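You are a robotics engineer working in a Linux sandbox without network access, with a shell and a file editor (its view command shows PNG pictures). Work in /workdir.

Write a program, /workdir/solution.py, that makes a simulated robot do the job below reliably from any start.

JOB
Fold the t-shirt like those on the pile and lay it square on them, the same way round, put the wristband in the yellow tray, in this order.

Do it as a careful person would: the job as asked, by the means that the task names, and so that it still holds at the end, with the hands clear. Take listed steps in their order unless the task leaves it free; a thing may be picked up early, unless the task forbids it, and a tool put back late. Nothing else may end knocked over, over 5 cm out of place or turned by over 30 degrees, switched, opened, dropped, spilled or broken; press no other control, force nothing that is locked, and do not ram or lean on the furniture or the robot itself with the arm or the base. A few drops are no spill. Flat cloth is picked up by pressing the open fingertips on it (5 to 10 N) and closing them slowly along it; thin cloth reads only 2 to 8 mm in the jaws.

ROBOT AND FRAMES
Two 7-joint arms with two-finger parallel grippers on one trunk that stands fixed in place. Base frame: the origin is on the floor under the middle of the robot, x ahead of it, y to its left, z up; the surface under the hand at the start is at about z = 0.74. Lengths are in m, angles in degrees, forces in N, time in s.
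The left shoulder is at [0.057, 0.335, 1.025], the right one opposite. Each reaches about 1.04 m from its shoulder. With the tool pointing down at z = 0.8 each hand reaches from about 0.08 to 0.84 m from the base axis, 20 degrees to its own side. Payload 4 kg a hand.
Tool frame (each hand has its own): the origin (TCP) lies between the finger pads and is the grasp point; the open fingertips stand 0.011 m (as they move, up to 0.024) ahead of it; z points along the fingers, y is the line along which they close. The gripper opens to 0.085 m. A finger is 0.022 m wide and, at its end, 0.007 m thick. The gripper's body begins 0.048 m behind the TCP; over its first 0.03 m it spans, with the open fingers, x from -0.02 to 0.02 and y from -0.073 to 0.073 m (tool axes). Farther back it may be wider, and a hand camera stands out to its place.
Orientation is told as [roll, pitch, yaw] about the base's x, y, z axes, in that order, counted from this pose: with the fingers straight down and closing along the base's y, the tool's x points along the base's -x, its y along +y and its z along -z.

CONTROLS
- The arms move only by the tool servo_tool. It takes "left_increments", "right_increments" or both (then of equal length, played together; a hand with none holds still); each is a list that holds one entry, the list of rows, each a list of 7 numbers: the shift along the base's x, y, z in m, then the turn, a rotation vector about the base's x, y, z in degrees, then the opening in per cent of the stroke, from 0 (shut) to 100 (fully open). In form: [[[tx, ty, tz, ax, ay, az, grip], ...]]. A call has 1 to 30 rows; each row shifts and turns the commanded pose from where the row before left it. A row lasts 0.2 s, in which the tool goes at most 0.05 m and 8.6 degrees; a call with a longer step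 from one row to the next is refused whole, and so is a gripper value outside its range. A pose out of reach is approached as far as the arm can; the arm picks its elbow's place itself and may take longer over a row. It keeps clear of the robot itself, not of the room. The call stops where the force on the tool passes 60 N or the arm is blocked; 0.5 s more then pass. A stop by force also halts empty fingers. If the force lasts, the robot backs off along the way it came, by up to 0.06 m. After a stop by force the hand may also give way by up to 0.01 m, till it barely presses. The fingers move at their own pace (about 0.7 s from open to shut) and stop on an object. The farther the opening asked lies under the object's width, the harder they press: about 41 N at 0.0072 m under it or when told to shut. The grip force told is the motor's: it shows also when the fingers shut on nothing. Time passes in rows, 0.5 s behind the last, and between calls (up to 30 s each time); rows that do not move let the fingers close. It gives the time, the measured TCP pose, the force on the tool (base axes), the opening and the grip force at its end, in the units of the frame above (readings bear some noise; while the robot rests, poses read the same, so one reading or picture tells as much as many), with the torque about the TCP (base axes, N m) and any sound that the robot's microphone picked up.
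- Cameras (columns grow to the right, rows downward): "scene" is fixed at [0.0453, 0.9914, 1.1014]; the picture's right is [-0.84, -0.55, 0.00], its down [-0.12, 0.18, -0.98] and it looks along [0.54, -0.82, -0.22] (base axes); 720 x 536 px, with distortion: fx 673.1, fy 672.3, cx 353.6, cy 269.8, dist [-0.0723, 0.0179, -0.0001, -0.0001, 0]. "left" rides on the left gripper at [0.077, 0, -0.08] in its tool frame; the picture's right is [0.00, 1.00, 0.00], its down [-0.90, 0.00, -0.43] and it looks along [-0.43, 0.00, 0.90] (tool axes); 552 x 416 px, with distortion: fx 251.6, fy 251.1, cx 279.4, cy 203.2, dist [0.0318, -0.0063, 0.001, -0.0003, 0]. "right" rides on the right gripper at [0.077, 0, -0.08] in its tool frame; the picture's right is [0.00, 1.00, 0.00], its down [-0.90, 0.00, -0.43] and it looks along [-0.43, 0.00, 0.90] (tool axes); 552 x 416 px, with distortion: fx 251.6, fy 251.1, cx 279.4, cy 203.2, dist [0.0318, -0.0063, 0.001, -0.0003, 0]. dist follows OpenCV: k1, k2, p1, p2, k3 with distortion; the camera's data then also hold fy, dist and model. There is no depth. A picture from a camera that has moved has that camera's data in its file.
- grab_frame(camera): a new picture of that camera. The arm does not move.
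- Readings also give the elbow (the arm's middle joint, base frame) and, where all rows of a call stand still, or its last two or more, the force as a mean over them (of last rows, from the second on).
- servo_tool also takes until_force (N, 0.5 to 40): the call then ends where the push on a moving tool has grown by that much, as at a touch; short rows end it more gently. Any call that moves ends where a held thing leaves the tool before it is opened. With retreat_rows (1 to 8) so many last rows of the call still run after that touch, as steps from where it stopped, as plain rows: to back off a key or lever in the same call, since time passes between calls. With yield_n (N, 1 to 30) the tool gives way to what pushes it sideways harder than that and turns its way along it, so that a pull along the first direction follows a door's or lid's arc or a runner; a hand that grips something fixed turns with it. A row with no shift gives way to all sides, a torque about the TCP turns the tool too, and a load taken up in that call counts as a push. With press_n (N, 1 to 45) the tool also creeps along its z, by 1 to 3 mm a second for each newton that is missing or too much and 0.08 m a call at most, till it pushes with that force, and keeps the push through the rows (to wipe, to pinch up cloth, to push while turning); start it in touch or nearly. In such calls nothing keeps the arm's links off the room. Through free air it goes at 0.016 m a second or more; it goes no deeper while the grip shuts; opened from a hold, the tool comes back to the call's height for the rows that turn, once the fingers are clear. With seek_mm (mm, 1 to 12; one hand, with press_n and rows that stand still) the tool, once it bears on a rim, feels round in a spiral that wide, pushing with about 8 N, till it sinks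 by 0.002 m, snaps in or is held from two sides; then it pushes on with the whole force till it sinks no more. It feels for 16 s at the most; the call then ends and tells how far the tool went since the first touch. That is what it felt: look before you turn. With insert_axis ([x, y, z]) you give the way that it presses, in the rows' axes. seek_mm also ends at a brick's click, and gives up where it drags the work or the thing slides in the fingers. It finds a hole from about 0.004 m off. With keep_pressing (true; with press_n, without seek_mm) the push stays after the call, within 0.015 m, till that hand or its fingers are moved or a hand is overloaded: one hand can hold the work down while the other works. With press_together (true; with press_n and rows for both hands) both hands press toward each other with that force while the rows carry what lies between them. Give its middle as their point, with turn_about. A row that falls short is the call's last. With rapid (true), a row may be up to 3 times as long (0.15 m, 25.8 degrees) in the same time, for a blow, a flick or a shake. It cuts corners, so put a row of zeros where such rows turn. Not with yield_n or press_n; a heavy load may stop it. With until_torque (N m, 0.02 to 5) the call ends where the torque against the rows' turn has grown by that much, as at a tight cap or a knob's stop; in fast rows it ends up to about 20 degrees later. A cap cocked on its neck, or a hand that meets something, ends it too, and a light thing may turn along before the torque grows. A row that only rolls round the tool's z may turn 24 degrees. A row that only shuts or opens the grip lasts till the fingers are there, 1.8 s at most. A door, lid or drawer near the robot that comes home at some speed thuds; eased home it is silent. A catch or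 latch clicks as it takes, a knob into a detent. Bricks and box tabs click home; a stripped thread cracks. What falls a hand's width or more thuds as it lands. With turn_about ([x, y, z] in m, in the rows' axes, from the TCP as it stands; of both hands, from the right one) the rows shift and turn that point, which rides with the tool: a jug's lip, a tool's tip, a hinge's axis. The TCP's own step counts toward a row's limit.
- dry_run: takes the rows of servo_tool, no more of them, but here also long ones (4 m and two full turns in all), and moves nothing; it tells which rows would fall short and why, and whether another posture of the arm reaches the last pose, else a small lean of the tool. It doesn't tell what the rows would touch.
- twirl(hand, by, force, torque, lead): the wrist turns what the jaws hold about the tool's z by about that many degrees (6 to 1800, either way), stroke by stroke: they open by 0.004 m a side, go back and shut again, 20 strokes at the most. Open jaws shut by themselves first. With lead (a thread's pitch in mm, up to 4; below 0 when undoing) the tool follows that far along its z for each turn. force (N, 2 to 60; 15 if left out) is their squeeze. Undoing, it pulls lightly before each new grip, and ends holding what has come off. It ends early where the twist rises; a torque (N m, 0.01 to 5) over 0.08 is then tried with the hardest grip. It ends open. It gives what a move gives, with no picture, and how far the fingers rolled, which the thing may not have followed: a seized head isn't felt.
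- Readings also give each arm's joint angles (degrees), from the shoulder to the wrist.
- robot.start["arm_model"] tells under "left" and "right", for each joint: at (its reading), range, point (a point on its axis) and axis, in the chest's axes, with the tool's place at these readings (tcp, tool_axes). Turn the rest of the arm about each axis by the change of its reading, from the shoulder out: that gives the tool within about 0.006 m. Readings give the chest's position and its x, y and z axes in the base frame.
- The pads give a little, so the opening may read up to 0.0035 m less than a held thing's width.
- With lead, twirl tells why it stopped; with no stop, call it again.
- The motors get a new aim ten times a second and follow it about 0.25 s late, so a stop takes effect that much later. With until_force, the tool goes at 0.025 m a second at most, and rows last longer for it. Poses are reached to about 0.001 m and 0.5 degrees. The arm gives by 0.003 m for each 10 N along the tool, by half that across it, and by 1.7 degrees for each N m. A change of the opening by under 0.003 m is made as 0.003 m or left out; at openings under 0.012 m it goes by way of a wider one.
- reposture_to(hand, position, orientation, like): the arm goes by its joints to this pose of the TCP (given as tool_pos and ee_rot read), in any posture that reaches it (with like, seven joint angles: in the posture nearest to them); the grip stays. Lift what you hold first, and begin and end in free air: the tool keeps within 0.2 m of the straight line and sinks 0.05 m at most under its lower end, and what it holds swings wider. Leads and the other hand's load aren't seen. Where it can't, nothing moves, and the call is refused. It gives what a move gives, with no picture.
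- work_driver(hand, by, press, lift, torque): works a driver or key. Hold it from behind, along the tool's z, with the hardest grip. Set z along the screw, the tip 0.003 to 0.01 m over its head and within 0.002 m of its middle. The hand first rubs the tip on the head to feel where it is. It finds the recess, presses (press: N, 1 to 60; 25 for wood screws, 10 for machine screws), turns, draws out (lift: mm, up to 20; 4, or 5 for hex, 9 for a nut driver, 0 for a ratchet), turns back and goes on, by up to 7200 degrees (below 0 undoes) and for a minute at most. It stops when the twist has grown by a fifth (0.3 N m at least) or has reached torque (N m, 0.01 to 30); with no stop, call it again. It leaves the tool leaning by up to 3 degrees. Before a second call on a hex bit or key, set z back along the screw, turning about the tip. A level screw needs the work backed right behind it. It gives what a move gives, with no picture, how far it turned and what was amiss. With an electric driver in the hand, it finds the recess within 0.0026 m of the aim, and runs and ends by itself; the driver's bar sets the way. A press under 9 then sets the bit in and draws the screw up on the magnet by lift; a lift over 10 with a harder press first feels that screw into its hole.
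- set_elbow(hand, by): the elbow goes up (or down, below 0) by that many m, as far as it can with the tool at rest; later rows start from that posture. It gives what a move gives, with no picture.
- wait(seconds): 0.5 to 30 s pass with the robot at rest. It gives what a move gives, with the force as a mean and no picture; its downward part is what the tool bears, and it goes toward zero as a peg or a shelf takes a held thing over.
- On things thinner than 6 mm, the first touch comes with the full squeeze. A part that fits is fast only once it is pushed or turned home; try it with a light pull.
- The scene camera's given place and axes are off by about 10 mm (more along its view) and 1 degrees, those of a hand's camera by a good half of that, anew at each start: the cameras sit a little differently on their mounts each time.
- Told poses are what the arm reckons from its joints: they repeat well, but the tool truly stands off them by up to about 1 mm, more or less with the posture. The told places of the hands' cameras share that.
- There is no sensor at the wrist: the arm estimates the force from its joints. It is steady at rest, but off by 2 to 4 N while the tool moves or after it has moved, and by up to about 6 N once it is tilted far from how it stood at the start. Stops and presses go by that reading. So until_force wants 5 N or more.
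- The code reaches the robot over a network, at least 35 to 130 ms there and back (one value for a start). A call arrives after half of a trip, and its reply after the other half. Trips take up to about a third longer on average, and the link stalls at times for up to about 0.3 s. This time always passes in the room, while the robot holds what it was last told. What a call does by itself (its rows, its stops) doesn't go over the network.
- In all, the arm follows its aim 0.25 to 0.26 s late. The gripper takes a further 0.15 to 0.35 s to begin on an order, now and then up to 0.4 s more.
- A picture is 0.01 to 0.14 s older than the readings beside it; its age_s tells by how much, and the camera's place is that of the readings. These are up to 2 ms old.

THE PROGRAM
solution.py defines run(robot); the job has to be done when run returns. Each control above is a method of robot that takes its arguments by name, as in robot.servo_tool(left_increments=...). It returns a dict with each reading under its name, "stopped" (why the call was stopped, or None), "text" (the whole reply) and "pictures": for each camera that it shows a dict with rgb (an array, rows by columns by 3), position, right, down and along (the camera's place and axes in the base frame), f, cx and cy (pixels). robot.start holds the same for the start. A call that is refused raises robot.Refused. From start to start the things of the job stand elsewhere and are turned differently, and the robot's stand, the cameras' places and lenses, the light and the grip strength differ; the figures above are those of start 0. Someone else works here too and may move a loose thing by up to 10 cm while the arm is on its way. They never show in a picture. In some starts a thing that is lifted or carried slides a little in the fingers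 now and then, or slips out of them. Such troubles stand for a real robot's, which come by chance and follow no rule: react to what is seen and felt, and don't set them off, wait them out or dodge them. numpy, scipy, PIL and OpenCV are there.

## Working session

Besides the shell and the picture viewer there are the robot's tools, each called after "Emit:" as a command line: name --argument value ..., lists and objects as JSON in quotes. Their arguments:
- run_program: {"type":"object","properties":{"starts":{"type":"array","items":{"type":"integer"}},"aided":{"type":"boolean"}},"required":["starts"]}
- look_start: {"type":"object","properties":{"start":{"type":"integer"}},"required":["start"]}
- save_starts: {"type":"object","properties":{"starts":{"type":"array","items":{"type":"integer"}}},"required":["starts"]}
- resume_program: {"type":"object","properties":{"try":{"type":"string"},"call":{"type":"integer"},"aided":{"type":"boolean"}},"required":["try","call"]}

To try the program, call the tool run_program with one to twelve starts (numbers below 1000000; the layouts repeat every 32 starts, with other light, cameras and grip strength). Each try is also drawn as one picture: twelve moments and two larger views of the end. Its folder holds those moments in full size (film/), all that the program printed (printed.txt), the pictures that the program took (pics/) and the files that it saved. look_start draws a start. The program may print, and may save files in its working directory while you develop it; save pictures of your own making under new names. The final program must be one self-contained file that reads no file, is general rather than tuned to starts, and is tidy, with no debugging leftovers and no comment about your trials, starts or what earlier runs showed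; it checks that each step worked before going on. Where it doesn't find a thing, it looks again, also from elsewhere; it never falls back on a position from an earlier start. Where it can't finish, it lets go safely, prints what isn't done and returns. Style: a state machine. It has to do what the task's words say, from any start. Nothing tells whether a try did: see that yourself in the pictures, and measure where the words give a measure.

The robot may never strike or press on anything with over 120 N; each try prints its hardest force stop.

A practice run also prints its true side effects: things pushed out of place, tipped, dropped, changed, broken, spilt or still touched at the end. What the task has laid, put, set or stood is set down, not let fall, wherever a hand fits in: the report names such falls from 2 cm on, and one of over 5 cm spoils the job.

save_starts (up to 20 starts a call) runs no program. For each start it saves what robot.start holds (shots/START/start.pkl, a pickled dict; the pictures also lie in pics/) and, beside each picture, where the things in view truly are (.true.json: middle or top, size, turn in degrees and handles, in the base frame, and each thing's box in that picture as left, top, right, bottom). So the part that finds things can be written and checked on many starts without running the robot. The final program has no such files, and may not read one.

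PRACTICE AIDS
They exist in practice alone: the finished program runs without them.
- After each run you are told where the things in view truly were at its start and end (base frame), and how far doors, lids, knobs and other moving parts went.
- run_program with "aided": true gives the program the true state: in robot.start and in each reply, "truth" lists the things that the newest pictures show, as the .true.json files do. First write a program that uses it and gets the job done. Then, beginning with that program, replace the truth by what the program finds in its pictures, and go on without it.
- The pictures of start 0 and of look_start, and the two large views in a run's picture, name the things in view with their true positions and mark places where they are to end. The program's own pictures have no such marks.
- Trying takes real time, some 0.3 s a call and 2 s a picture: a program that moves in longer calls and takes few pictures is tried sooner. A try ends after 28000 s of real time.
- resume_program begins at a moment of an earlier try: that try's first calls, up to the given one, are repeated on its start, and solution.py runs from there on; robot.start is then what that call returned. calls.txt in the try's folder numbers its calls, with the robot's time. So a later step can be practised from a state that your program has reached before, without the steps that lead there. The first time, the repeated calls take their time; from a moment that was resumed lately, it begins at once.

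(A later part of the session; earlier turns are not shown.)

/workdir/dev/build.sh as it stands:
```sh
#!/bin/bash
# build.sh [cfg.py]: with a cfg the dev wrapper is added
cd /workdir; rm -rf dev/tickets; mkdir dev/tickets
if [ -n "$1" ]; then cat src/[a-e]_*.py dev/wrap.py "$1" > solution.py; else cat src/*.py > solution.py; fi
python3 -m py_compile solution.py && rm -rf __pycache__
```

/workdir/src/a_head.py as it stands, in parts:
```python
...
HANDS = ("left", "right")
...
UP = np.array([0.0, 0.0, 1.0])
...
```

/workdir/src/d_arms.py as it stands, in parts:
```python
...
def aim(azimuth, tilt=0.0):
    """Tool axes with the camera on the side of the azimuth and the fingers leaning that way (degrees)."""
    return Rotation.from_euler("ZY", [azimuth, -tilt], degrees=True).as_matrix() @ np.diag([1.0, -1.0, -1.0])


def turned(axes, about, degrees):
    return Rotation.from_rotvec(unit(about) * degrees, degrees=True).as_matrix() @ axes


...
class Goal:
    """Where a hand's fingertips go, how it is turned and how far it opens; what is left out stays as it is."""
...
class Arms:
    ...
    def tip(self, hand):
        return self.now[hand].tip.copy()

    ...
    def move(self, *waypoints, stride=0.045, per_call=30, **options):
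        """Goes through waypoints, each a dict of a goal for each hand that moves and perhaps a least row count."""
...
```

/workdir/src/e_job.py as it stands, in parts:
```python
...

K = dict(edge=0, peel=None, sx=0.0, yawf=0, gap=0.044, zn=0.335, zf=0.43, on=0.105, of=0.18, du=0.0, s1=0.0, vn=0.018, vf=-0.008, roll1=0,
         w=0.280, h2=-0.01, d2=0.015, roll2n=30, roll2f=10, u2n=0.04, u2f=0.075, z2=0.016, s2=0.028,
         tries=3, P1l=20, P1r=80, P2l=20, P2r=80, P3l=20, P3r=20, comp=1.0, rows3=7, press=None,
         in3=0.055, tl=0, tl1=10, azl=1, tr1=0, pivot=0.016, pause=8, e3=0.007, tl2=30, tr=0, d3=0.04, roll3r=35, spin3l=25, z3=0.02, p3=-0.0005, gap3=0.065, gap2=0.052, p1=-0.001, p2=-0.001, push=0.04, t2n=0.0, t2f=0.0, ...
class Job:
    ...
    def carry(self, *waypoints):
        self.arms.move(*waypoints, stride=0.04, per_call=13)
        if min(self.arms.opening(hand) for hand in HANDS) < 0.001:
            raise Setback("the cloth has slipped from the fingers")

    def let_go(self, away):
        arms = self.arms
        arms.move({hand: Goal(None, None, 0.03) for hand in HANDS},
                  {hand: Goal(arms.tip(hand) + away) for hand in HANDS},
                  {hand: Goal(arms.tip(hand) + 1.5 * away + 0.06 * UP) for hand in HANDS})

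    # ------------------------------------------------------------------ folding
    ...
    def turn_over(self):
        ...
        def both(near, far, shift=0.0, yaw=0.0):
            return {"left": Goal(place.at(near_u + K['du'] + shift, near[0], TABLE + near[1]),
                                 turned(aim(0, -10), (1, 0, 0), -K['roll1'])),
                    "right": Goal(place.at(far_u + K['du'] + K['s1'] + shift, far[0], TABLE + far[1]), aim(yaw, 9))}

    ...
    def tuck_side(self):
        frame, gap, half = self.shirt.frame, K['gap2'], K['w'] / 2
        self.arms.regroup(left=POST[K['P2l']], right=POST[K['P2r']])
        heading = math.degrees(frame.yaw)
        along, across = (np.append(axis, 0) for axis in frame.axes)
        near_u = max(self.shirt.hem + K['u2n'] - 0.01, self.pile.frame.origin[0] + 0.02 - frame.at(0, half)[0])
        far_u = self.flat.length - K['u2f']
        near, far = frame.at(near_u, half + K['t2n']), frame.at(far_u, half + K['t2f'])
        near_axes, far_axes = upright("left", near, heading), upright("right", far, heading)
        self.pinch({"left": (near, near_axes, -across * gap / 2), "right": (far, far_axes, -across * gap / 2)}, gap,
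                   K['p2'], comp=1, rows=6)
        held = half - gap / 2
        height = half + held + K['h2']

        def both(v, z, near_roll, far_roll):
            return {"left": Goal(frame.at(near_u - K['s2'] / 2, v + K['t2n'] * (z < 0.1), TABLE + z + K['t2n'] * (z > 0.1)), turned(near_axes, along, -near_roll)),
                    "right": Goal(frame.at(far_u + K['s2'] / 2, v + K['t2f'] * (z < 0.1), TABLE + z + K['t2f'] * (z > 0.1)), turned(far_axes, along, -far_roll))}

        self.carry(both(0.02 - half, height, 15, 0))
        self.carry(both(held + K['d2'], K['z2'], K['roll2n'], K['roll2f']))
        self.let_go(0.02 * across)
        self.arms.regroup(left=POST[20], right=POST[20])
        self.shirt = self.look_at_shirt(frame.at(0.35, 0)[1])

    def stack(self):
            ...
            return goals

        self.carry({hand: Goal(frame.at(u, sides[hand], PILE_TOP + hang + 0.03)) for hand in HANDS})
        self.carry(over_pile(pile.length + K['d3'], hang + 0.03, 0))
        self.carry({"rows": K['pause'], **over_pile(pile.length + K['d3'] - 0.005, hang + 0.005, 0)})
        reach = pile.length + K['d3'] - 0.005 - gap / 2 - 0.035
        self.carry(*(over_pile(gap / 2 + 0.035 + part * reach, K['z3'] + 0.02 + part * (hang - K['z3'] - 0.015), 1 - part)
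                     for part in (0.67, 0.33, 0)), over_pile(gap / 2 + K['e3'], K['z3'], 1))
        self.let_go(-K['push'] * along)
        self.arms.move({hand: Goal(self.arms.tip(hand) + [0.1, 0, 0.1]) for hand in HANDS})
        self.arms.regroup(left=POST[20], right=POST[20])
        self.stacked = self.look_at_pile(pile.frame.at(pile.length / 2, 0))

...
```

View /workdir/view/a.png

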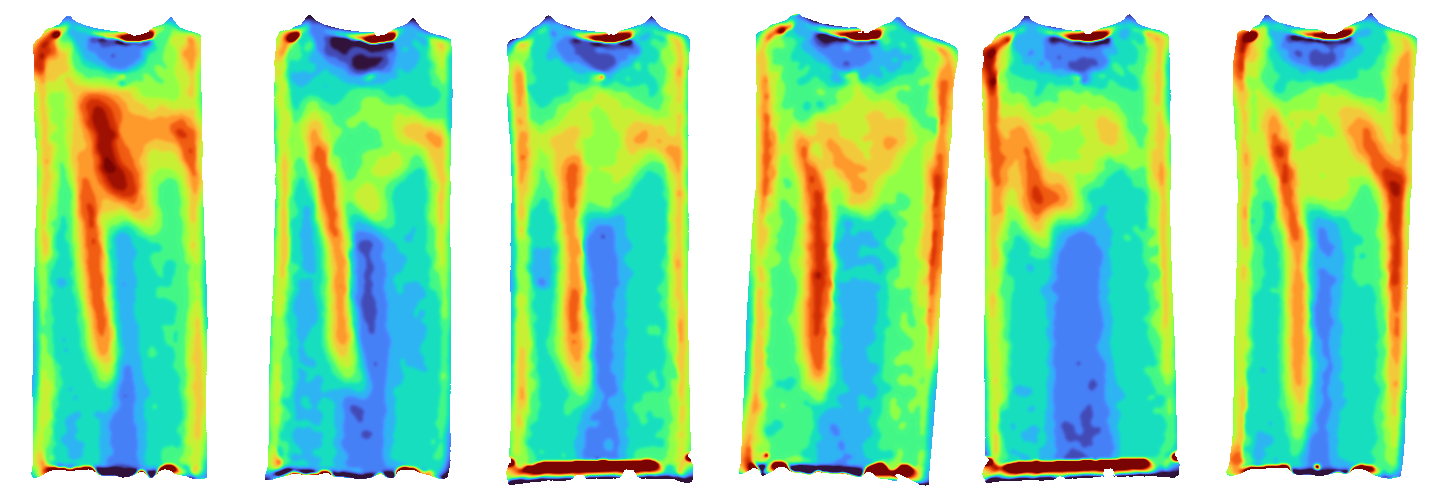

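```bash
cd /workdir; python3 - <<'E'
p='src/e_job.py'; s=open(p).read()
s=s.replace("edge=0, peel","edge=0.06, mid2=(), peel")
s=s.replace("""        self.carry(both(held + K['d2'], K['z2'], K['roll2n'], K['roll2f']))
""","""        self.carry(*(both(v, z, 22, 5) for v, z in K['mid2']), both(held + K['d2'], K['z2'], K['roll2n'], K['roll2f']))
""")
s=s.replace("""        self.arms.move({hand: Goal(self.arms.tip(hand) + [0.1, 0, 0.1]) for hand in HANDS})
""","""        self.arms.move({"left": Goal(self.arms.tip("left") + [0.08, 0.12, 0.08]), "right": Goal(self.arms.tip("right") + [0.08, 0, 0.06])})
""")
open(p,'w').write(s)
E
cat > dev/cfg.py <<'E'
STEPS=('survey','turn_over','tuck_side','scan_strip','stack','scan_pile')
K.update(w=0.278,h2=0.003,d2=0.015)
def VARIANT(n): return [dict(),dict(mid2=[(-0.02,0.12),(0.045,0.05)]),dict(mid2=[(-0.045,0.11),(0.02,0.045)])][n//32-7]
E
dev/build.sh dev/cfg.py; python3 dev/ksim.py "mid2=[(-0.045,0.11),(0.02,0.045)]" | cut -c1-200
```

```text
 0 t139 surv 0.31 w-c lim 18r6 j6 72 | turn 0.03 w-u lim 10l4 j6 23 | tuck 0.13 w-u lim 7l4 j6 -3 | scan 0.20 w-f lim 23r6 j6 61 | stac 0.02 c-w lim 8l6 j6 29 | scan 0.52 u-u lim 25l6 j6 64
 1 t141 surv 0.30 c-w lim 17l7 j6 74 | turn 0.02 w-u lim 7l4 j6 24 | tuck 0.13 w-u lim 7l4 j6 -1 | scan 0.18 w-f lim 22r6 j6 63 | stac 0.02 c-w lim 8l6 j6 27 | scan 0.50 u-u lim 22r4 j6 64
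 2 t143 surv 0.27 c-w lim 18r6 j6 80 | turn 0.02 w-u lim 7l4 j6 25 | tuck 0.13 w-u lim 7l4 j6 0 | scan 0.18 w-f lim 22r6 j6 63 | stac 0.01 w-u lim 9l6 j6 24 | scan 0.50 u-u lim 23r6 j6 64
 3 t140 surv 0.27 c-w lim 18r6 j6 79 | turn 0.02 w-u lim 10l6 j6 32 | tuck 0.09 w-u lim 8l4 j6 -12 | scan 0.23 w-w lim 24r6 j6 56 | stac 0.02 c-w lim 8r6 j6 16 | scan 0.55 u-u lim 25l6 j6 64
 4 t137 surv 0.20 c-w lim 18r6 j6 77 | turn 0.05 w-u lim 14l6 j6 30 | tuck 0.12 w-u lim 7l4 j6 -5 | scan 0.20 w-f lim 23r6 j6 61 | stac 0.02 c-w lim 8l6 j6 18 | scan 0.46 w-w lim 24l6 j6 64
 5 t141 surv 0.29 c-w lim 18r6 j6 78 | turn 0.02 w-u lim 7l4 j6 25 | tuck 0.13 w-u lim 7l4 j6 -1 | scan 0.18 w-f lim 22r6 j6 63 | stac 0.02 c-w lim 8l6 j6 27 | scan 0.50 u-u lim 22r4 j6 64
 6 t146 surv 0.31 c-w lim 18r6 j6 71 | turn 0.02 f-u lim 10l6 j6 32 | tuck 0.09 w-u lim 8l4 j6 -12 | scan 0.23 w-w lim 24r6 j6 56 | stac 0.02 c-w lim 8r6 j6 -9 | scan 0.56 u-u lim 24l6 j6 64
 7 t141 surv 0.29 c-w lim 11l7 j6 78 | turn 0.02 w-u lim 7l4 j6 24 | tuck 0.13 w-u lim 7l4 j6 -1 | scan 0.18 w-f lim 22r6 j6 63 | stac 0.02 c-w lim 8l6 j6 27 | scan 0.50 u-u lim 22r4 j6 64
 8 t139 surv 0.36 c-w lim 18r6 j6 72 | turn 0.02 w-u lim 7l4 j6 25 | tuck 0.13 w-u lim 7l4 j6 0 | scan 0.18 w-f lim 22r6 j6 63 | stac 0.02 c-w lim 8r4 j6 23 | scan 0.50 u-u lim 20r4 j6 64
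 9 t136 surv 0.20 w-f lim 18r6 j6 70 | turn 0.03 w-u lim 10l4 j6 23 | tuck 0.13 w-u lim 7l4 j6 -3 | scan 0.20 w-f lim 23r6 j6 61 | stac 0.02 c-w lim 8l6 j6 13 | scan 0.42 w-w lim 24r4 j6 64
10 t138 surv 0.27 w-c lim 18r6 j6 79 | turn 0.02 w-u lim 7l4 j6 25 | tuck 0.13 w-u lim 7l4 j6 0 | scan 0.18 w-f lim 22r6 j6 63 | stac 0.02 c-w lim 6r6 j6 17 | scan 0.49 w-w lim 20r4 j6 64
11 t137 surv 0.30 w-c lim 18r6 j6 79 | turn 0.03 w-u lim 9l4 j6 22 | tuck 0.13 w-u lim 7l4 j6 -3 | scan 0.20 w-f lim 23r6 j6 61 | stac 0.02 c-w lim 8l6 j6 20 | scan 0.47 w-w lim 24l6 j6 64
12 t135 surv 0.21 w-w lim 18r6 j6 71 | turn 0.03 w-u lim 9l4 j6 23 | tuck 0.13 w-u lim 7l4 j6 -2 | scan 0.19 w-w lim 23r6 j6 61 | stac 0.02 c-w lim 7l6 j6 10 | scan 0.40 w-w lim 24r4 j6 64
13 t139 surv 0.24 c-w lim 18r6 j6 73 | turn 0.02 w-u lim 9l6 j6 31 | tuck 0.09 w-u lim 8l4 j6 -12 | scan 0.23 w-w lim 24r6 j6 57 | stac 0.02 c-w lim 8r6 j6 29 | scan 0.54 w-w lim 25l6 j6 64
14 t141 surv 0.19 c-w lim 18r6 j6 77 | turn 0.02 w-u lim 7l4 j6 25 | tuck 0.13 w-u lim 7l4 j6 0 | scan 0.18 w-f lim 22r6 j6 63 | stac 0.02 c-w lim 9l6 j6 28 | scan 0.49 u-u lim 22r4 j6 64
15 t136 surv 0.22 w-f lim 18r6 j6 68 | turn 0.03 w-u lim 10l4 j6 23 | tuck 0.13 w-u lim 7l4 j6 -3 | scan 0.20 w-f lim 23r6 j6 61 | stac 0.02 c-w lim 8l6 j6 20 | scan 0.47 w-w lim 24l6 j6 64
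16 t140 surv 0.29 c-w lim 18r6 j6 76 | turn 0.02 w-u lim 7l4 j6 25 | tuck 0.13 w-u lim 7l4 j6 0 | scan 0.18 w-f lim 22r6 j6 63 | stac 0.02 c-w lim 9l6 j6 26 | scan 0.49 u-u lim 21r4 j6 64
17 t138 surv 0.21 c-w lim 18r6 j6 74 | turn 0.05 w-u lim 14l4 j6 27 | tuck 0.13 w-u lim 8l4 j6 0 | scan 0.18 w-f lim 23r6 j6 61 | stac 0.02 c-w lim 6l6 j6 23 | scan 0.50 w-w lim 23r4 j6 64
18 t139 surv 0.23 c-w lim 18r6 j6 80 | turn 0.02 w-u lim 7l4 j6 24 | tuck 0.13 w-u lim 7l4 j6 -1 | scan 0.18 w-f lim 22r6 j6 63 | stac 0.02 c-w lim 8l6 j6 23 | scan 0.50 u-u lim 20r4 j6 64
19 t139 surv 0.31 c-w lim 18r6 j6 82 | turn 0.02 w-u lim 7l4 j6 24 | tuck 0.13 w-u lim 7l4 j6 -1 | scan 0.18 w-f lim 22r6 j6 63 | stac 0.02 c-w lim 8l6 j6 23 | scan 0.50 u-u lim 20r4 j6 64
20 t138 surv 0.30 c-w lim 18r6 j6 73 | turn 0.02 w-u lim 7l4 j6 26 | tuck 0.13 w-u lim 7l4 j6 0 | scan 0.18 w-f lim 22r6 j6 63 | stac 0.02 c-w lim 7r6 j6 21 | scan 0.51 u-u lim 20r4 j6 64
21 t143 surv 0.26 c-w lim 18r6 j6 73 | turn 0.02 w-u lim 10l4 j6 23 | tuck 0.13 w-u lim 7l4 j6 -3 | scan 0.20 w-f lim 23r6 j6 61 | stac 0.02 c-w lim 7l6 j6 11 | scan 0.53 u-u lim 24r6 j6 64
22 t139 surv 0.30 c-w lim 17l7 j6 75 | turn 0.03 w-u lim 10l4 j6 23 | tuck 0.13 w-u lim 7l4 j6 -3 | scan 0.20 w-f lim 23r6 j6 61 | stac 0.02 c-w lim 8l6 j6 26 | scan 0.52 w-w lim 24l6 j6 64
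23 t141 surv 0.33 c-w lim 15l7 j6 74 | turn 0.02 w-u lim 7l4 j6 24 | tuck 0.13 w-u lim 7l4 j6 -1 | scan 0.18 w-f lim 22r6 j6 63 | stac 0.02 c-w lim 8l6 j6 27 | scan 0.50 u-u lim 22r4 j6 64
24 t139 surv 0.21 c-w lim 18r6 j6 72 | turn 0.03 w-u lim 10l4 j6 23 | tuck 0.13 w-u lim 7l4 j6 -3 | scan 0.20 w-f lim 23r6 j6 61 | stac 0.02 c-w lim 8l6 j6 27 | scan 0.52 u-u lim 24r4 j6 64
25 t137 surv 0.22 w-f lim 18r6 j6 71 | turn 0.03 w-u lim 7l4 j6 24 | tuck 0.13 w-u lim 7l4 j6 -1 | scan 0.18 w-f lim 22r6 j6 63 | stac 0.02 c-w lim 8l6 j6 10 | scan 0.43 w-w lim 20r4 j6 64
26 t139 surv 0.29 c-w lim 18r6 j6 79 | turn 0.03 w-u lim 8l4 j6 22 | tuck 0.13 w-u lim 7l4 j6 -2 | scan 0.19 w-f lim 23r6 j6 61 | stac 0.02 c-w lim 7l6 j6 24 | scan 0.51 w-w lim 24l6 j6 64
27 t139 surv 0.29 c-w lim 18r6 j6 77 | turn 0.02 w-u lim 7l4 j6 26 | tuck 0.13 w-u lim 7l4 j6 0 | scan 0.18 w-f lim 22r6 j6 63 | stac 0.02 c-w lim 7r6 j6 22 | scan 0.50 u-u lim 20r4 j6 64
28 t141 surv 0.29 c-w lim 18r6 j6 78 | turn 0.02 w-u lim 7l4 j6 25 | tuck 0.13 w-u lim 7l4 j6 -1 | scan 0.18 w-f lim 22r6 j6 63 | stac 0.02 c-w lim 8l6 j6 27 | scan 0.50 u-u lim 22r4 j6 64
29 t137 surv 0.18 c-w lim 18r6 j6 82 | turn 0.04 w-u lim 12l4 j6 25 | tuck 0.13 w-u lim 7l4 j6 -3 | scan 0.20 w-f lim 23r6 j6 61 | stac 0.02 c-w lim 7l6 j6 20 | scan 0.48 w-w lim 24l6 j6 64
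30 t144 surv 0.27 c-w lim 18r6 j6 74 | turn 0.02 w-u lim 9l4 j6 22 | tuck 0.13 w-u lim 7l4 j6 -2 | scan 0.19 w-f lim 23r6 j6 61 | stac 0.02 c-w lim 7l6 j6 6 | scan 0.53 u-u lim 24r6 j6 65
31 t138 surv 0.29 c-w lim 18r6 j6 74 | turn 0.02 w-u lim 9l6 j6 31 | tuck 0.09 w-u lim 8l4 j6 -12 | scan 0.23 w-w lim 24r6 j6 57 | stac 0.02 c-w lim 8r6 j6 27 | scan 0.50 w-w lim 24l6 j6 64
```

```bash
cd /workdir; python3 dev/ksim.py -turn 1 | cut -c1-170; python3 dev/ksim.py -turn roll1=20 1 | sed -n 5,9p| cut -c1-170;  python3 dev/ksim.py -stac 2 | cut -c1-170; grep -c . runs/019_start141/trace.txt; grep -i -E "block|near|stop" runs/019_*/trace.txt | head
```

```text
turn  8 [0.5  0.25 1.12] [ -6  20 -25  69   9  92 -18] sw11 | [ 0.5  -0.25  1.12] [14 18  5 70 -2 92 -9] sw-1 | 0.41 fore fore
turn RP [0.5  0.25 1.12] [ -6  20 -25  69   9  92 -18] sw11 | [ 0.5  -0.25  1.12] [-28  37 -80  68  37 102 -41] sw51 | 0.371 wrist fore
turn  1 [0.5  0.25 1.12] [ -6  20 -25  69   9  92 -18] sw11 | [ 0.5  -0.25  1.12] [-28  37 -80  68  37 102 -41] sw51 | 0.41 fore fore
turn 15 [ 0.21 -0.21  0.78] [ 50  60 -29  71   7  61 -71] sw25 | [ 0.75 -0.27  0.78] [ -8  77 -56  36  54  82 -55] sw54 | 0.065 wrist upper
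turn  8 [ 0.21 -0.19  0.76] [ 49  59 -29  76   7  57 -70] sw25 | [ 0.76 -0.26  0.76] [ -4  80 -55  30  54  83 -53] sw55 | 0.071 fore upper
turn 10 [ 0.21 -0.27  1.1 ] [ 64  46 -26  31  10 100 -80] sw23 | [ 0.76 -0.35  1.14] [-15  50 -65  29  54  93 -13] sw57 | 0.02 wrist upper
turn 10 [ 0.21 -0.01  0.99] [ 35  18 -30  99   0  70 -65] sw11 | [ 0.76 -0.01  1.04] [ 14  59 -61  30  59  81 -28] sw56 | 0.037 wrist upper
turn 10 [0.21 0.19 0.78] [ 19  32 -19 138  10  25 -45] sw11 | [0.75 0.23 0.78] [ 28  83 -56  31  71  44 -28] sw56 | 0.199 wrist upper
turn  4 [0.21 0.21 0.84] [ 11  21 -25 135   5  40 -39] sw10 | [0.75 0.25 0.83] [ 29  79 -56  31  71  46 -29] sw56 | 0.203 fore fore
turn  2 [0.21 0.21 0.92] [  5   8 -28 127  -2  60 -32] sw4 | [0.75 0.25 0.92] [ 29  73 -58  31  69  50 -27] sw57 | 0.205 fore fore
turn 14 [0.5  0.25 1.12] [ -3  20 -20  69   7  92 -16] sw9 | [ 0.5  -0.25  1.12] [-27  33 -73  68  32  99 -37] sw44 | 0.185 fore fore
turn  1 [0.5  0.25 1.12] [ -3  20 -20  69   7  92 -16] sw9 | [ 0.5  -0.25  1.12] [-27  33 -73  68  32  99 -37] sw44 | 0.41 fore fore
turn  6 [0.31 0.19 1.19] [  1 -10 -26  88   0  92 -27] sw-9 | [ 0.31 -0.09  1.19] [-21   9 -83  78  18  95 -59] sw14 | 0.19 fore fore
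turn  6 [0.57 0.19 1.19] [  3  18 -25  63  16  82 -25] sw11 | [ 0.57 -0.09  1.19] [  3  33 -65  53  48  96 -49] sw43 | 0.19 fore fore
 1 t140 surv 0.30 c-w lim 17l7 j6 74 | turn 0.02 w-u lim 7l4 j6 24 | tuck 0.13 w-u lim 8l4 j6 10 | scan 0.18 w-f lim 22r6 j6 63 | stac 0.02 c-w lim 8l6 j6 27 | scan 0.50 
turn  8 [ 0.21 -0.19  0.76] [ 49  59 -29  76   7  57 -70] sw25 | [ 0.76 -0.26  0.76] [ -4  80 -55  30  54  83 -53] sw55 | 0.071 fore upper
turn 10 [ 0.21 -0.27  1.1 ] [ 51  35 -34  58   5  74 -76] sw23 | [ 0.76 -0.35  1.14] [-15  50 -65  29  54  93 -13] sw57 | 0.039 fing upper
turn 10 [ 0.21 -0.    0.99] [ 12   8 -39 116 -20  51 -37] sw6 | [ 0.76 -0.01  1.04] [ 14  59 -61  30  59  81 -28] sw56 | 0.055 fing upper
turn 10 [0.22 0.2  0.78] [ -9  40 -24 137 -12  26   4] sw16 | [0.75 0.23 0.78] [ 28  83 -56  31  71  44 -28] sw56 | 0.231 fore fore
turn  4 [0.22 0.22 0.84] [-15  28 -26 135 -12  41   5] sw13 | [0.75 0.25 0.83] [ 29  79 -56  31  71  46 -29] sw56 | 0.228 fore fore
stac  9 [0.5  0.25 1.12] [ -6  20 -26  69   9  92 -18] sw12 | [ 0.29 -0.57  1.22] [-44  -1   9  75  -8  99  52] sw0 | 0.446 wrist wrist
stac  9 [0.5  0.25 1.12] [ -6  20 -26  69   9  92 -18] sw12 | [ 0.5  -0.25  1.12] [ -4  20 -22  69   7  92 -17] sw10 | 0.41 fore fore
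stac  1 [0.5  0.25 1.12] [ -6  20 -26  69   9  92 -18] sw12 | [ 0.5  -0.25  1.12] [ -4  20 -22  69   7  92 -17] sw10 | 0.41 fore fore
stac 12 [0.51 0.06 0.78] [ 11  53 -37  88  37  52  30] sw29 | [ 0.51 -0.12  0.78] [  25   44   -1   95    1   41 -116] sw1 | 0.018 cam wrist
stac 10 [0.51 0.06 0.76] [ 11  55 -36  88  38  50  29] sw29 | [ 0.51 -0.12  0.76] [  25   46   -1   95    1   39 -117] sw1 | 0.018 cam wrist
stac 10 [0.51 0.06 1.16] [ 15  37 -45  42  27 108  46] sw34 | [ 0.51 -0.12  1.16] [  24   27   -1   51    1  102 -115] sw1 | 0.019 cam wrist
stac  7 [ 0.55 -0.2   1.16] [ 28  42 -46  42  28  72  30] sw36 | [ 0.55 -0.39  1.16] [ -3  22   4  59   1  94 -82] sw-1 | 0.036 cam wrist
stac  7 [ 0.58 -0.47  1.15] [ 48  60 -34  32  42  25  13] sw32 | [ 0.59 -0.66  1.16] [-30  40   7  29  -5 100 -56] sw-3 | 0.085 cam wrist
stac  8 [ 0.58 -0.47  1.13] [ 48  61 -35  32  41  27  14] sw33 | [ 0.59 -0.66  1.13] [-30  42   7  29  -5 102 -55] sw-3 | 0.13 fing wrist
stac 13 [ 0.23 -0.48  0.82] [ 64  69 -36  45  35  43  -2] sw34 | [ 0.24 -0.66  0.82] [-57  29   7 118  -6  34 -21] sw-2 | 0.065 fore upper
stac  4 [ 0.17 -0.48  0.88] [ 69  63 -35  46  35  47  -7] sw32 | [ 0.18 -0.66  0.88] [-65  19   8 118  -4  43 -14] sw-2 | 0.009 wrist upper
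stac  4 [ 0.25 -0.36  0.96] [ 51  47 -41  70  31  44  -2] sw31 | [ 0.26 -0.66  0.94] [-55  17   7 106  -2  57 -27] sw-1 | 0.031 wrist upper
stac 16 [0.5  0.25 1.12] [ -5  20 -23  69   8  92 -17] sw10 | [ 0.5  -0.25  1.12] [ -8  21 -28  69  10  93 -19] sw13 | 0.119 wrist upper
stac  1 [0.5  0.25 1.12] [ -5  20 -23  69   8  92 -17] sw10 | [ 0.5  -0.25  1.12] [ -8  21 -28  69  10  93 -19] sw13 | 0.41 fore fore
stac  9 [0.5  0.25 1.12] [ -5  20 -23  69   8  92 -17] sw10 | [ 0.29 -0.57  1.22] [-53  -1   0  75  -8  99  52] sw0 | 0.446 wrist wrist
 2 t142 surv 0.27 c-w lim 18r6 j6 80 | turn 0.02 w-u lim 7l4 j6 25 | tuck 0.13 w-u lim 8l4 j6 11 | scan 0.18 w-f lim 22r6 j6 63 | stac 0.01 w-u lim 9l6 j6 24 | scan 0.50 
62
```

```bash
cd /workdir; python3 - <<'E'
p='src/e_job.py'; s=open(p).read()
s=s.replace("""    def let_go(self, away):
        arms = self.arms
        arms.move({hand: Goal(None, None, 0.03) for hand in HANDS},
                  {hand: Goal(arms.tip(hand) + away) for hand in HANDS},
                  {hand: Goal(arms.tip(hand) + 1.5 * away + 0.06 * UP) for hand in HANDS})
""","""    def let_go(self, away, apart=0.0):
        arms = self.arms
        arms.move({hand: Goal(None, None, 0.03) for hand in HANDS},
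                  {hand: Goal(arms.tip(hand) + away) for hand in HANDS},
                  {hand: Goal(arms.tip(hand) + 1.25 * away + [0, apart * (hand == "left"), 0.06]) for hand in HANDS})
""")
s=s.replace("self.let_go(-K['push'] * along)","self.let_go(-K['push'] * along, 0.03)")
s=s.replace("""turned(aim(0, -10), (1, 0, 0), -K['roll1'])),""","""turned(aim(0, -10), (1, 0, 0), -K['roll1'] * (near[1] > 0.1))),""").replace("roll1=0,","roll1=20,")
open(p,'w').write(s)
E
dev/build.sh dev/cfg.py; python3 dev/ksim.py 1 2 3 6 8 9 12 25 30 | cut -c1-170
```

```text
 1 t140 surv 0.30 c-w lim 17l7 j6 74 | turn 0.04 f-u lim 7l4 j6 25 | tuck 0.13 w-u lim 8l4 j6 10 | scan 0.18 w-f lim 22r6 j6 63 | stac 0.02 c-w lim 8l6 j6 27 | scan 0.50 
 2 t142 surv 0.27 c-w lim 18r6 j6 80 | turn 0.04 f-u lim 7l4 j6 25 | tuck 0.13 w-u lim 8l4 j6 11 | scan 0.18 w-f lim 22r6 j6 63 | stac 0.02 c-w lim 9l6 j6 24 | scan 0.51 
 3 t139 surv 0.27 c-w lim 18r6 j6 79 | turn 0.03 w-u lim 15r6 j6 32 | tuck 0.09 w-u lim 8l4 j6 -11 | scan 0.23 w-w lim 24r6 j6 56 | stac 0.02 c-w lim 8r6 j6 16 | scan 0.5
 6 t145 surv 0.31 c-w lim 18r6 j6 71 | turn 0.02 f-u lim 15r6 j6 32 | tuck 0.09 w-u lim 8l4 j6 -11 | scan 0.23 w-w lim 24r6 j6 56 | stac 0.02 c-w lim 8r6 j6 -9 | scan 0.5
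 8 t139 surv 0.36 c-w lim 18r6 j6 72 | turn 0.04 f-u lim 7l4 j6 25 | tuck 0.13 w-u lim 8l4 j6 11 | scan 0.18 w-f lim 22r6 j6 63 | stac 0.02 c-w lim 8r4 j6 23 | scan 0.51 
 9 t135 surv 0.20 w-f lim 18r6 j6 70 | turn 0.04 w-u lim 10l4 j6 23 | tuck 0.13 w-u lim 8l4 j6 4 | scan 0.20 w-f lim 23r6 j6 61 | stac 0.02 c-w lim 8l6 j6 13 | scan 0.42 
12 t134 surv 0.21 w-w lim 18r6 j6 71 | turn 0.05 w-u lim 10l4 j6 23 | tuck 0.13 w-u lim 8l4 j6 6 | scan 0.19 w-w lim 23r6 j6 61 | stac 0.02 c-w lim 7l6 j6 10 | scan 0.40 
25 t136 surv 0.22 w-f lim 18r6 j6 71 | turn 0.04 f-u lim 7l4 j6 24 | tuck 0.13 w-u lim 8l4 j6 10 | scan 0.18 w-f lim 22r6 j6 63 | stac 0.02 c-w lim 8l6 j6 10 | scan 0.43 
30 t143 surv 0.27 c-w lim 18r6 j6 74 | turn 0.03 w-u lim 9l4 j6 22 | tuck 0.13 w-u lim 8l4 j6 6 | scan 0.19 w-f lim 23r6 j6 61 | stac 0.02 c-w lim 7l6 j6 6 | scan 0.53 u-
```

Emit:
run_program --starts '[226,258,290,249,281,313,230,262,294,236,268,300]'

```text
start 226: the program ran to its end; ended at 185 s after 124 calls; force stops 0; side effects: none; picture: runs/020_start226/film.png
truly, at the start (base frame, m): blue antistatic t-shirt middle [0.586, 0.022, 0.742], its own corners (two of the hem, then the upper outer ends) [[0.226, -0.237, 0.742], [0.212, 0.261, 0.742], [0.759, 0.389, 0.742], [0.779, -0.333, 0.741]], the middle of its top edge [0.891, 0.032, 0.742], 100% lying open; wristband middle [0.463, 0.432, 0.75], turned 4.0 degrees; yellow tray top [0.645, -0.51, 0.744], turned -90.0 degrees; yellow tray middle [0.645, -0.51, 0.752], turned -90.0 degrees; folded blue t-shirt middle [0.377, -0.566, 0.769], turned -89.0 degrees; folded blue t-shirt middle [0.395, -0.573, 0.749], turned -91.0 degrees
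truly, at the end (base frame, m): blue antistatic t-shirt middle [0.363, -0.572, 0.793], its own corners (two of the hem, then the upper outer ends) [[0.524, -0.515, 0.789], [0.55, -0.655, 0.784], [0.452, -0.627, 0.785], [0.434, -0.546, 0.791]], the middle of its top edge [0.512, -0.559, 0.785], 29% lying open; wristband middle [0.463, 0.432, 0.75], turned 4.0 degrees; folded blue t-shirt middle [0.377, -0.566, 0.769], turned -89.0 degrees; folded blue t-shirt middle [0.395, -0.573, 0.749], turned -91.0 degrees; yellow tray middle [0.645, -0.51, 0.752], turned -90.0 degrees
turn [ 0.191 -0.02 ] -1.3 hem 0.009 L [0.25  0.243] R [-0.13  -0.151]
tuck [ 0.199 -0.002] -2.0 hem 0.008 L [0.143 0.133] R [-0.138 -0.156]
stac u [-0.011  0.001] v [-0.038  0.021] emblem [-0.026 -0.001]

start 258: the program ran to its end; ended at 182 s after 124 calls; force stops 0; side effects: none; picture: runs/020_start258/film.png
truly, at the start (base frame, m): blue antistatic t-shirt middle [0.586, 0.022, 0.742], its own corners (two of the hem, then the upper outer ends) [[0.226, -0.237, 0.742], [0.212, 0.261, 0.742], [0.759, 0.389, 0.742], [0.779, -0.333, 0.741]], the middle of its top edge [0.891, 0.032, 0.742], 100% lying open; wristband middle [0.463, 0.432, 0.75], turned 4.0 degrees; yellow tray top [0.645, -0.51, 0.744], turned -90.0 degrees; yellow tray middle [0.645, -0.51, 0.752], turned -90.0 degrees; folded blue t-shirt middle [0.377, -0.566, 0.769], turned -89.0 degrees; folded blue t-shirt middle [0.395, -0.573, 0.749], turned -91.0 degrees
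truly, at the end (base frame, m): blue antistatic t-shirt middle [0.371, -0.575, 0.791], its own corners (two of the hem, then the upper outer ends) [[0.541, -0.504, 0.789], [0.556, -0.687, 0.78], [0.456, -0.582, 0.789], [0.438, -0.573, 0.789]], the middle of its top edge [0.525, -0.567, 0.789], 29% lying open; wristband middle [0.463, 0.432, 0.75], turned 4.0 degrees; yellow tray top [0.645, -0.51, 0.744], turned -90.0 degrees; folded blue t-shirt middle [0.377, -0.566, 0.769], turned -89.0 degrees; folded blue t-shirt middle [0.395, -0.573, 0.749], turned -91.0 degrees; yellow tray middle [0.645, -0.51, 0.752], turned -90.0 degrees
turn [ 0.19  -0.024] -1.1 hem 0.007 L [0.25  0.244] R [-0.127 -0.15 ]
tuck [ 0.192 -0.012] -0.1 hem 0.004 L [0.135 0.127] R [-0.13  -0.159]
stac u [-0.005  0.005] v [-0.039  0.015] emblem [-0.016 -0.002]

start 290: the program ran to its end; ended at 199 s after 124 calls; force stops 0; side effects: none; picture: runs/020_start290/film.png
truly, at the start (base frame, m): blue antistatic t-shirt middle [0.586, 0.022, 0.742], its own corners (two of the hem, then the upper outer ends) [[0.226, -0.237, 0.742], [0.212, 0.261, 0.742], [0.759, 0.389, 0.742], [0.779, -0.333, 0.741]], the middle of its top edge [0.891, 0.032, 0.742], 100% lying open; wristband middle [0.463, 0.432, 0.75], turned 4.0 degrees; yellow tray top [0.645, -0.51, 0.744], turned -90.0 degrees; folded blue t-shirt middle [0.377, -0.566, 0.769], turned -89.0 degrees; yellow tray middle [0.645, -0.51, 0.752], turned -90.0 degrees; folded blue t-shirt middle [0.395, -0.573, 0.749], turned -91.0 degrees
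truly, at the end (base frame, m): blue antistatic t-shirt middle [0.369, -0.575, 0.791], its own corners (two of the hem, then the upper outer ends) [[0.538, -0.503, 0.797], [0.547, -0.651, 0.781], [0.456, -0.588, 0.792], [0.439, -0.574, 0.784]], the middle of its top edge [0.531, -0.552, 0.789], 29% lying open; wristband middle [0.463, 0.432, 0.75], turned 4.0 degrees; yellow tray top [0.645, -0.51, 0.744], turned -90.0 degrees; folded blue t-shirt middle [0.377, -0.566, 0.769], turned -89.0 degrees; folded blue t-shirt middle [0.395, -0.573, 0.749], turned -91.0 degrees; yellow tray middle [0.645, -0.51, 0.752], turned -90.0 degrees
turn [ 0.187 -0.016] -1.5 hem 0.008 L [0.25  0.244] R [-0.131 -0.149]
tuck [ 0.192 -0.005] -0.4 hem 0.004 L [0.139 0.131] R [-0.134 -0.161]
stac u [-0.011  0.002] v [-0.032  0.019] emblem [-0.019  0.002]

start 249: the program ran to its end; ended at 188 s after 123 calls; force stops 0; side effects: none; picture: runs/020_start249/film.png
truly, at the start (base frame, m): blue antistatic t-shirt middle [0.539, 0.206, 0.742], its own corners (two of the hem, then the upper outer ends) [[0.181, -0.055, 0.742], [0.168, 0.441, 0.731], [0.705, 0.571, 0.752], [0.733, -0.148, 0.741]], the middle of its top edge [0.852, 0.218, 0.742], 100% lying open; wristband middle [0.711, 0.605, 0.75], turned -44.0 degrees; yellow tray top [0.645, -0.31, 0.744], turned -90.0 degrees; folded blue t-shirt middle [0.377, -0.366, 0.769], turned -89.0 degrees; folded blue t-shirt middle [0.395, -0.373, 0.749], turned -91.0 degrees; yellow tray middle [0.645, -0.31, 0.752], turned -90.0 degrees
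truly, at the end (base frame, m): blue antistatic t-shirt middle [0.366, -0.372, 0.791], its own corners (two of the hem, then the upper outer ends) [[0.531, -0.307, 0.786], [0.544, -0.443, 0.788], [0.45, -0.414, 0.786], [0.432, -0.383, 0.789]], the middle of its top edge [0.528, -0.348, 0.781], 29% lying open; wristband middle [0.711, 0.605, 0.75], turned -44.0 degrees; yellow tray top [0.645, -0.31, 0.744], turned -90.0 degrees; folded blue t-shirt middle [0.377, -0.366, 0.769], turned -89.0 degrees; folded blue t-shirt middle [0.395, -0.373, 0.749], turned -91.0 degrees; yellow tray middle [0.645, -0.31, 0.752], turned -90.0 degrees
turn [ 0.172 -0.022] -1.2 hem 0.005 L [0.249 0.246] R [-0.131 -0.156]
tuck [ 0.177 -0.013] 0.1 hem -0.003 L [0.139 0.129] R [-0.131 -0.164]
stac u [-0.012  0.002] v [-0.027  0.018] emblem [-0.011  0.005]

start 281: the program ran to its end; ended at 178 s after 123 calls; force stops 0; side effects: none; picture: runs/020_start281/film.png
truly, at the start (base frame, m): blue antistatic t-shirt middle [0.539, 0.206, 0.742], its own corners (two of the hem, then the upper outer ends) [[0.181, -0.055, 0.742], [0.168, 0.441, 0.731], [0.705, 0.571, 0.752], [0.733, -0.148, 0.741]], the middle of its top edge [0.852, 0.218, 0.742], 100% lying open; wristband middle [0.711, 0.605, 0.75], turned -44.0 degrees; yellow tray top [0.645, -0.31, 0.744], turned -90.0 degrees; yellow tray middle [0.645, -0.31, 0.752], turned -90.0 degrees; folded blue t-shirt middle [0.377, -0.366, 0.769], turned -89.0 degrees; folded blue t-shirt middle [0.395, -0.373, 0.749], turned -91.0 degrees
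truly, at the end (base frame, m): blue antistatic t-shirt middle [0.361, -0.372, 0.79], its own corners (two of the hem, then the upper outer ends) [[0.524, -0.292, 0.784], [0.543, -0.463, 0.788], [0.442, -0.408, 0.784], [0.442, -0.354, 0.785]], the middle of its top edge [0.524, -0.377, 0.786], 30% lying open; wristband middle [0.711, 0.605, 0.75], turned -44.0 degrees; yellow tray top [0.645, -0.31, 0.744], turned -90.0 degrees; folded blue t-shirt middle [0.377, -0.366, 0.769], turned -89.0 degrees; folded blue t-shirt middle [0.395, -0.373, 0.749], turned -91.0 degrees; yellow tray middle [0.645, -0.31, 0.752], turned -90.0 degrees
turn [ 0.169 -0.02 ] -1.3 hem 0.017 L [0.249 0.248] R [-0.141 -0.15 ]
tuck [ 0.18  -0.008] -0.5 hem 0.015 L [0.145 0.131] R [-0.139 -0.162]
stac u [-0.019  0.   ] v [-0.036  0.022] emblem [-0.021 -0.007]

start 313: the program ran to its end; ended at 177 s after 123 calls; force stops 0; side effects: none; picture: runs/020_start313/film.png
truly, at the start (base frame, m): blue antistatic t-shirt middle [0.539, 0.206, 0.742], its own corners (two of the hem, then the upper outer ends) [[0.181, -0.055, 0.742], [0.168, 0.441, 0.731], [0.705, 0.571, 0.752], [0.733, -0.148, 0.741]], the middle of its top edge [0.852, 0.218, 0.742], 100% lying open; wristband middle [0.711, 0.605, 0.75], turned -44.0 degrees; folded blue t-shirt middle [0.377, -0.366, 0.769], turned -89.0 degrees
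truly, at the end (base frame, m): blue antistatic t-shirt middle [0.362, -0.372, 0.791], its own corners (two of the hem, then the upper outer ends) [[0.518, -0.297, 0.784], [0.536, -0.471, 0.799], [0.441, -0.406, 0.786], [0.45, -0.344, 0.784]], the middle of its top edge [0.523, -0.382, 0.786], 29% lying open; wristband middle [0.711, 0.605, 0.75], turned -44.0 degrees; yellow tray top [0.645, -0.31, 0.744], turned -90.0 degrees; folded blue t-shirt middle [0.377, -0.366, 0.769], turned -89.0 degrees; folded blue t-shirt middle [0.395, -0.373, 0.749], turned -91.0 degrees; yellow tray middle [0.645, -0.31, 0.752], turned -90.0 degrees
turn [ 0.171 -0.025] -0.5 hem 0.006 L [0.249 0.249] R [-0.141 -0.151]
tuck [ 0.184 -0.015] 0.5 hem 0.006 L [0.141 0.129] R [-0.135 -0.168]
stac u [-0.016  0.   ] v [-0.029  0.015] emblem [-0.02  -0.008]

start 230: the program ran to its end; ended at 191 s after 126 calls; force stops 0; side effects: none; picture: runs/020_start230/film.png
truly, at the start (base frame, m): blue antistatic t-shirt middle [0.65, -0.03, 0.742], its own corners (two of the hem, then the upper outer ends) [[0.283, -0.279, 0.742], [0.283, 0.219, 0.741], [0.833, 0.332, 0.742], [0.832, -0.392, 0.741]], the middle of its top edge [0.963, -0.03, 0.742], 100% lying open; wristband middle [0.684, 0.442, 0.75], turned 74.0 degrees; folded blue t-shirt middle [0.477, -0.568, 0.769], turned -87.0 degrees
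truly, at the end (base frame, m): blue antistatic t-shirt middle [0.467, -0.578, 0.792], its own corners (two of the hem, then the upper outer ends) [[0.605, -0.5, 0.788], [0.646, -0.667, 0.782], [0.572, -0.598, 0.789], [0.546, -0.586, 0.818]], the middle of its top edge [0.608, -0.549, 0.788], 29% lying open; wristband middle [0.684, 0.442, 0.75], turned 74.0 degrees; yellow tray top [0.745, -0.51, 0.744], turned -90.0 degrees; folded blue t-shirt middle [0.477, -0.568, 0.769], turned -87.0 degrees; folded blue t-shirt middle [0.493, -0.572, 0.749], turned -89.0 degrees; yellow tray middle [0.745, -0.51, 0.752], turned -90.0 degrees
turn [ 0.265 -0.094] -2.1 hem 0.011 L [0.251 0.245] R [-0.133 -0.151]
tuck [ 0.266 -0.087] -0.6 hem 0.008 L [0.14 0.13] R [-0.13  -0.162]
stac u [-0.009 -0.   ] v [-0.036  0.023] emblem [-0.019 -0.004]

start 262: the program ran to its end; ended at 172 s after 106 calls; force stops 0; side effects: esd shirt is still touched; picture: runs/020_start262/film.png
truly, at the start (base frame, m): blue antistatic t-shirt middle [0.65, -0.03, 0.742], its own corners (two of the hem, then the upper outer ends) [[0.283, -0.279, 0.742], [0.283, 0.219, 0.741], [0.833, 0.332, 0.742], [0.832, -0.392, 0.741]], the middle of its top edge [0.963, -0.03, 0.742], 100% lying open; wristband middle [0.684, 0.442, 0.75], turned 74.0 degrees; yellow tray top [0.745, -0.51, 0.744], turned -90.0 degrees; folded blue t-shirt middle [0.477, -0.568, 0.769], turned -87.0 degrees
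truly, at the end (base frame, m): blue antistatic t-shirt middle [0.708, -0.578, 1.003], its own corners (two of the hem, then the upper outer ends) [[0.684, -0.533, 0.836], [0.701, -0.684, 0.801], [0.714, -0.589, 0.902], [0.7, -0.579, 0.956]], the middle of its top edge [0.758, -0.537, 0.854], 8% lying open; wristband middle [0.684, 0.442, 0.75], turned 74.0 degrees; yellow tray top [0.745, -0.51, 0.744], turned -90.0 degrees; yellow tray middle [0.745, -0.51, 0.752], turned -90.0 degrees; folded blue t-shirt middle [0.477, -0.568, 0.769], turned -87.0 degrees; folded blue t-shirt middle [0.493, -0.572, 0.749], turned -89.0 degrees
turn [ 0.272 -0.09 ] -2.2 hem 0.005 L [0.251 0.243] R [-0.13  -0.144]
tuck [ 0.28  -0.072] -2.2 hem 0.006 L [0.136 0.131] R [-0.129 -0.157]
stack SETBACK a move ended early: out of reach

start 294: the program ran to its end; ended at 204 s after 126 calls; force stops 0; side effects: none; picture: runs/020_start294/film.png
truly, at the start (base frame, m): blue antistatic t-shirt middle [0.65, -0.03, 0.742], its own corners (two of the hem, then the upper outer ends) [[0.283, -0.279, 0.742], [0.283, 0.219, 0.741], [0.833, 0.332, 0.742], [0.832, -0.392, 0.741]], the middle of its top edge [0.963, -0.03, 0.742], 100% lying open; wristband middle [0.684, 0.442, 0.75], turned 74.0 degrees; yellow tray top [0.745, -0.51, 0.744], turned -90.0 degrees
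truly, at the end (base frame, m): blue antistatic t-shirt middle [0.469, -0.575, 0.791], its own corners (two of the hem, then the upper outer ends) [[0.625, -0.498, 0.788], [0.65, -0.663, 0.788], [0.546, -0.62, 0.787], [0.545, -0.581, 0.786]], the middle of its top edge [0.632, -0.578, 0.785], 30% lying open; wristband middle [0.684, 0.442, 0.75], turned 74.0 degrees; yellow tray top [0.745, -0.51, 0.744], turned -90.0 degrees; folded blue t-shirt middle [0.477, -0.568, 0.769], turned -87.0 degrees; folded blue t-shirt middle [0.493, -0.572, 0.749], turned -89.0 degrees; yellow tray middle [0.745, -0.51, 0.752], turned -90.0 degrees
turn [ 0.267 -0.096] -1.0 hem 0.013 L [0.251 0.243] R [-0.137 -0.151]
tuck [ 0.272 -0.083] -0.4 hem 0.006 L [0.139 0.13 ] R [-0.133 -0.162]
stac u [-0.011  0.006] v [-0.034  0.017] emblem [-0.013 -0.013]

start 236: the program ran to its end; ended at 179 s after 123 calls; force stops 0; side effects: none; picture: runs/020_start236/film.png
truly, at the start (base frame, m): blue antistatic t-shirt middle [0.6, 0.17, 0.742], its own corners (two of the hem, then the upper outer ends) [[0.233, -0.079, 0.742], [0.233, 0.419, 0.741], [0.783, 0.532, 0.742], [0.782, -0.192, 0.741]], the middle of its top edge [0.913, 0.17, 0.742], 100% lying open; wristband middle [0.617, 0.714, 0.75], turned 97.0 degrees; folded blue t-shirt middle [0.426, -0.344, 0.769], turned -89.0 degrees; folded blue t-shirt middle [0.444, -0.351, 0.749], turned -92.0 degrees
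truly, at the end (base frame, m): blue antistatic t-shirt middle [0.423, -0.348, 0.791], its own corners (two of the hem, then the upper outer ends) [[0.58, -0.251, 0.793], [0.584, -0.413, 0.784], [0.503, -0.367, 0.793], [0.514, -0.348, 0.787]], the middle of its top edge [0.59, -0.358, 0.781], 30% lying open; wristband middle [0.617, 0.714, 0.75], turned 97.0 degrees; yellow tray top [0.695, -0.31, 0.744], turned -90.0 degrees; folded blue t-shirt middle [0.426, -0.344, 0.769], turned -89.0 degrees; folded blue t-shirt middle [0.444, -0.351, 0.749], turned -92.0 degrees; yellow tray middle [0.695, -0.31, 0.752], turned -90.0 degrees
turn [ 0.216 -0.027] -1.1 hem 0.006 L [0.25  0.243] R [-0.122 -0.148]
tuck [ 0.222 -0.009] -0.9 hem 0.007 L [0.134 0.131] R [-0.128 -0.158]
stac u [-0.006  0.018] v [-0.037  0.028] emblem [ 0.003 -0.011]

start 268: the program ran to its end; ended at 183 s after 123 calls; force stops 0; side effects: none; picture: runs/020_start268/film.png
truly, at the start (base frame, m): blue antistatic t-shirt middle [0.6, 0.17, 0.742], its own corners (two of the hem, then the upper outer ends) [[0.233, -0.079, 0.742], [0.233, 0.419, 0.741], [0.783, 0.532, 0.742], [0.782, -0.192, 0.741]], the middle of its top edge [0.913, 0.17, 0.742], 100% lying open; wristband middle [0.617, 0.714, 0.75], turned 97.0 degrees; folded blue t-shirt middle [0.426, -0.344, 0.769], turned -89.0 degrees; folded blue t-shirt middle [0.444, -0.351, 0.749], turned -92.0 degrees; yellow tray middle [0.695, -0.31, 0.752], turned -90.0 degrees
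truly, at the end (base frame, m): blue antistatic t-shirt middle [0.415, -0.348, 0.792], its own corners (two of the hem, then the upper outer ends) [[0.553, -0.283, 0.802], [0.597, -0.415, 0.792], [0.496, -0.352, 0.789], [0.483, -0.346, 0.805]], the middle of its top edge [0.574, -0.331, 0.788], 28% lying open; wristband middle [0.617, 0.714, 0.75], turned 97.0 degrees; yellow tray top [0.695, -0.31, 0.744], turned -90.0 degrees; folded blue t-shirt middle [0.426, -0.344, 0.769], turned -89.0 degrees; folded blue t-shirt middle [0.444, -0.351, 0.749], turned -92.0 degrees; yellow tray middle [0.695, -0.31, 0.752], turned -90.0 degrees
turn [ 0.218 -0.026] -1.1 hem 0.009 L [0.25  0.245] R [-0.128 -0.152]
tuck [ 0.218 -0.011] -0.6 hem 0.008 L [0.135 0.129] R [-0.129 -0.162]
stac u [-0.01   0.004] v [-0.029  0.017] emblem [-0.017  0.003]

start 300: the program ran to its end; ended at 189 s after 123 calls; force stops 0; side effects: none; picture: runs/020_start300/film.png
truly, at the start (base frame, m): blue antistatic t-shirt middle [0.6, 0.17, 0.742], its own corners (two of the hem, then the upper outer ends) [[0.233, -0.079, 0.742], [0.233, 0.419, 0.741], [0.783, 0.532, 0.742], [0.782, -0.192, 0.741]], the middle of its top edge [0.913, 0.17, 0.742], 100% lying open; wristband middle [0.617, 0.714, 0.75], turned 97.0 degrees; folded blue t-shirt middle [0.426, -0.344, 0.769], turned -89.0 degrees; folded blue t-shirt middle [0.444, -0.351, 0.749], turned -92.0 degrees
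truly, at the end (base frame, m): blue antistatic t-shirt middle [0.416, -0.349, 0.791], its own corners (two of the hem, then the upper outer ends) [[0.573, -0.277, 0.783], [0.586, -0.412, 0.783], [0.495, -0.377, 0.786], [0.504, -0.321, 0.786]], the middle of its top edge [0.583, -0.347, 0.781], 29% lying open; wristband middle [0.617, 0.714, 0.75], turned 97.0 degrees; yellow tray top [0.695, -0.31, 0.744], turned -90.0 degrees; folded blue t-shirt middle [0.426, -0.344, 0.769], turned -89.0 degrees; folded blue t-shirt middle [0.444, -0.351, 0.749], turned -92.0 degrees; yellow tray middle [0.695, -0.31, 0.752], turned -90.0 degrees
turn [ 0.217 -0.024] -1.1 hem 0.007 L [0.251 0.242] R [-0.124 -0.149]
tuck [ 0.225 -0.003] -1.3 hem 0.009 L [0.138 0.132] R [-0.133 -0.157]
stac u [-0.012  0.008] v [-0.031  0.024] emblem [-0.008 -0.003]
```

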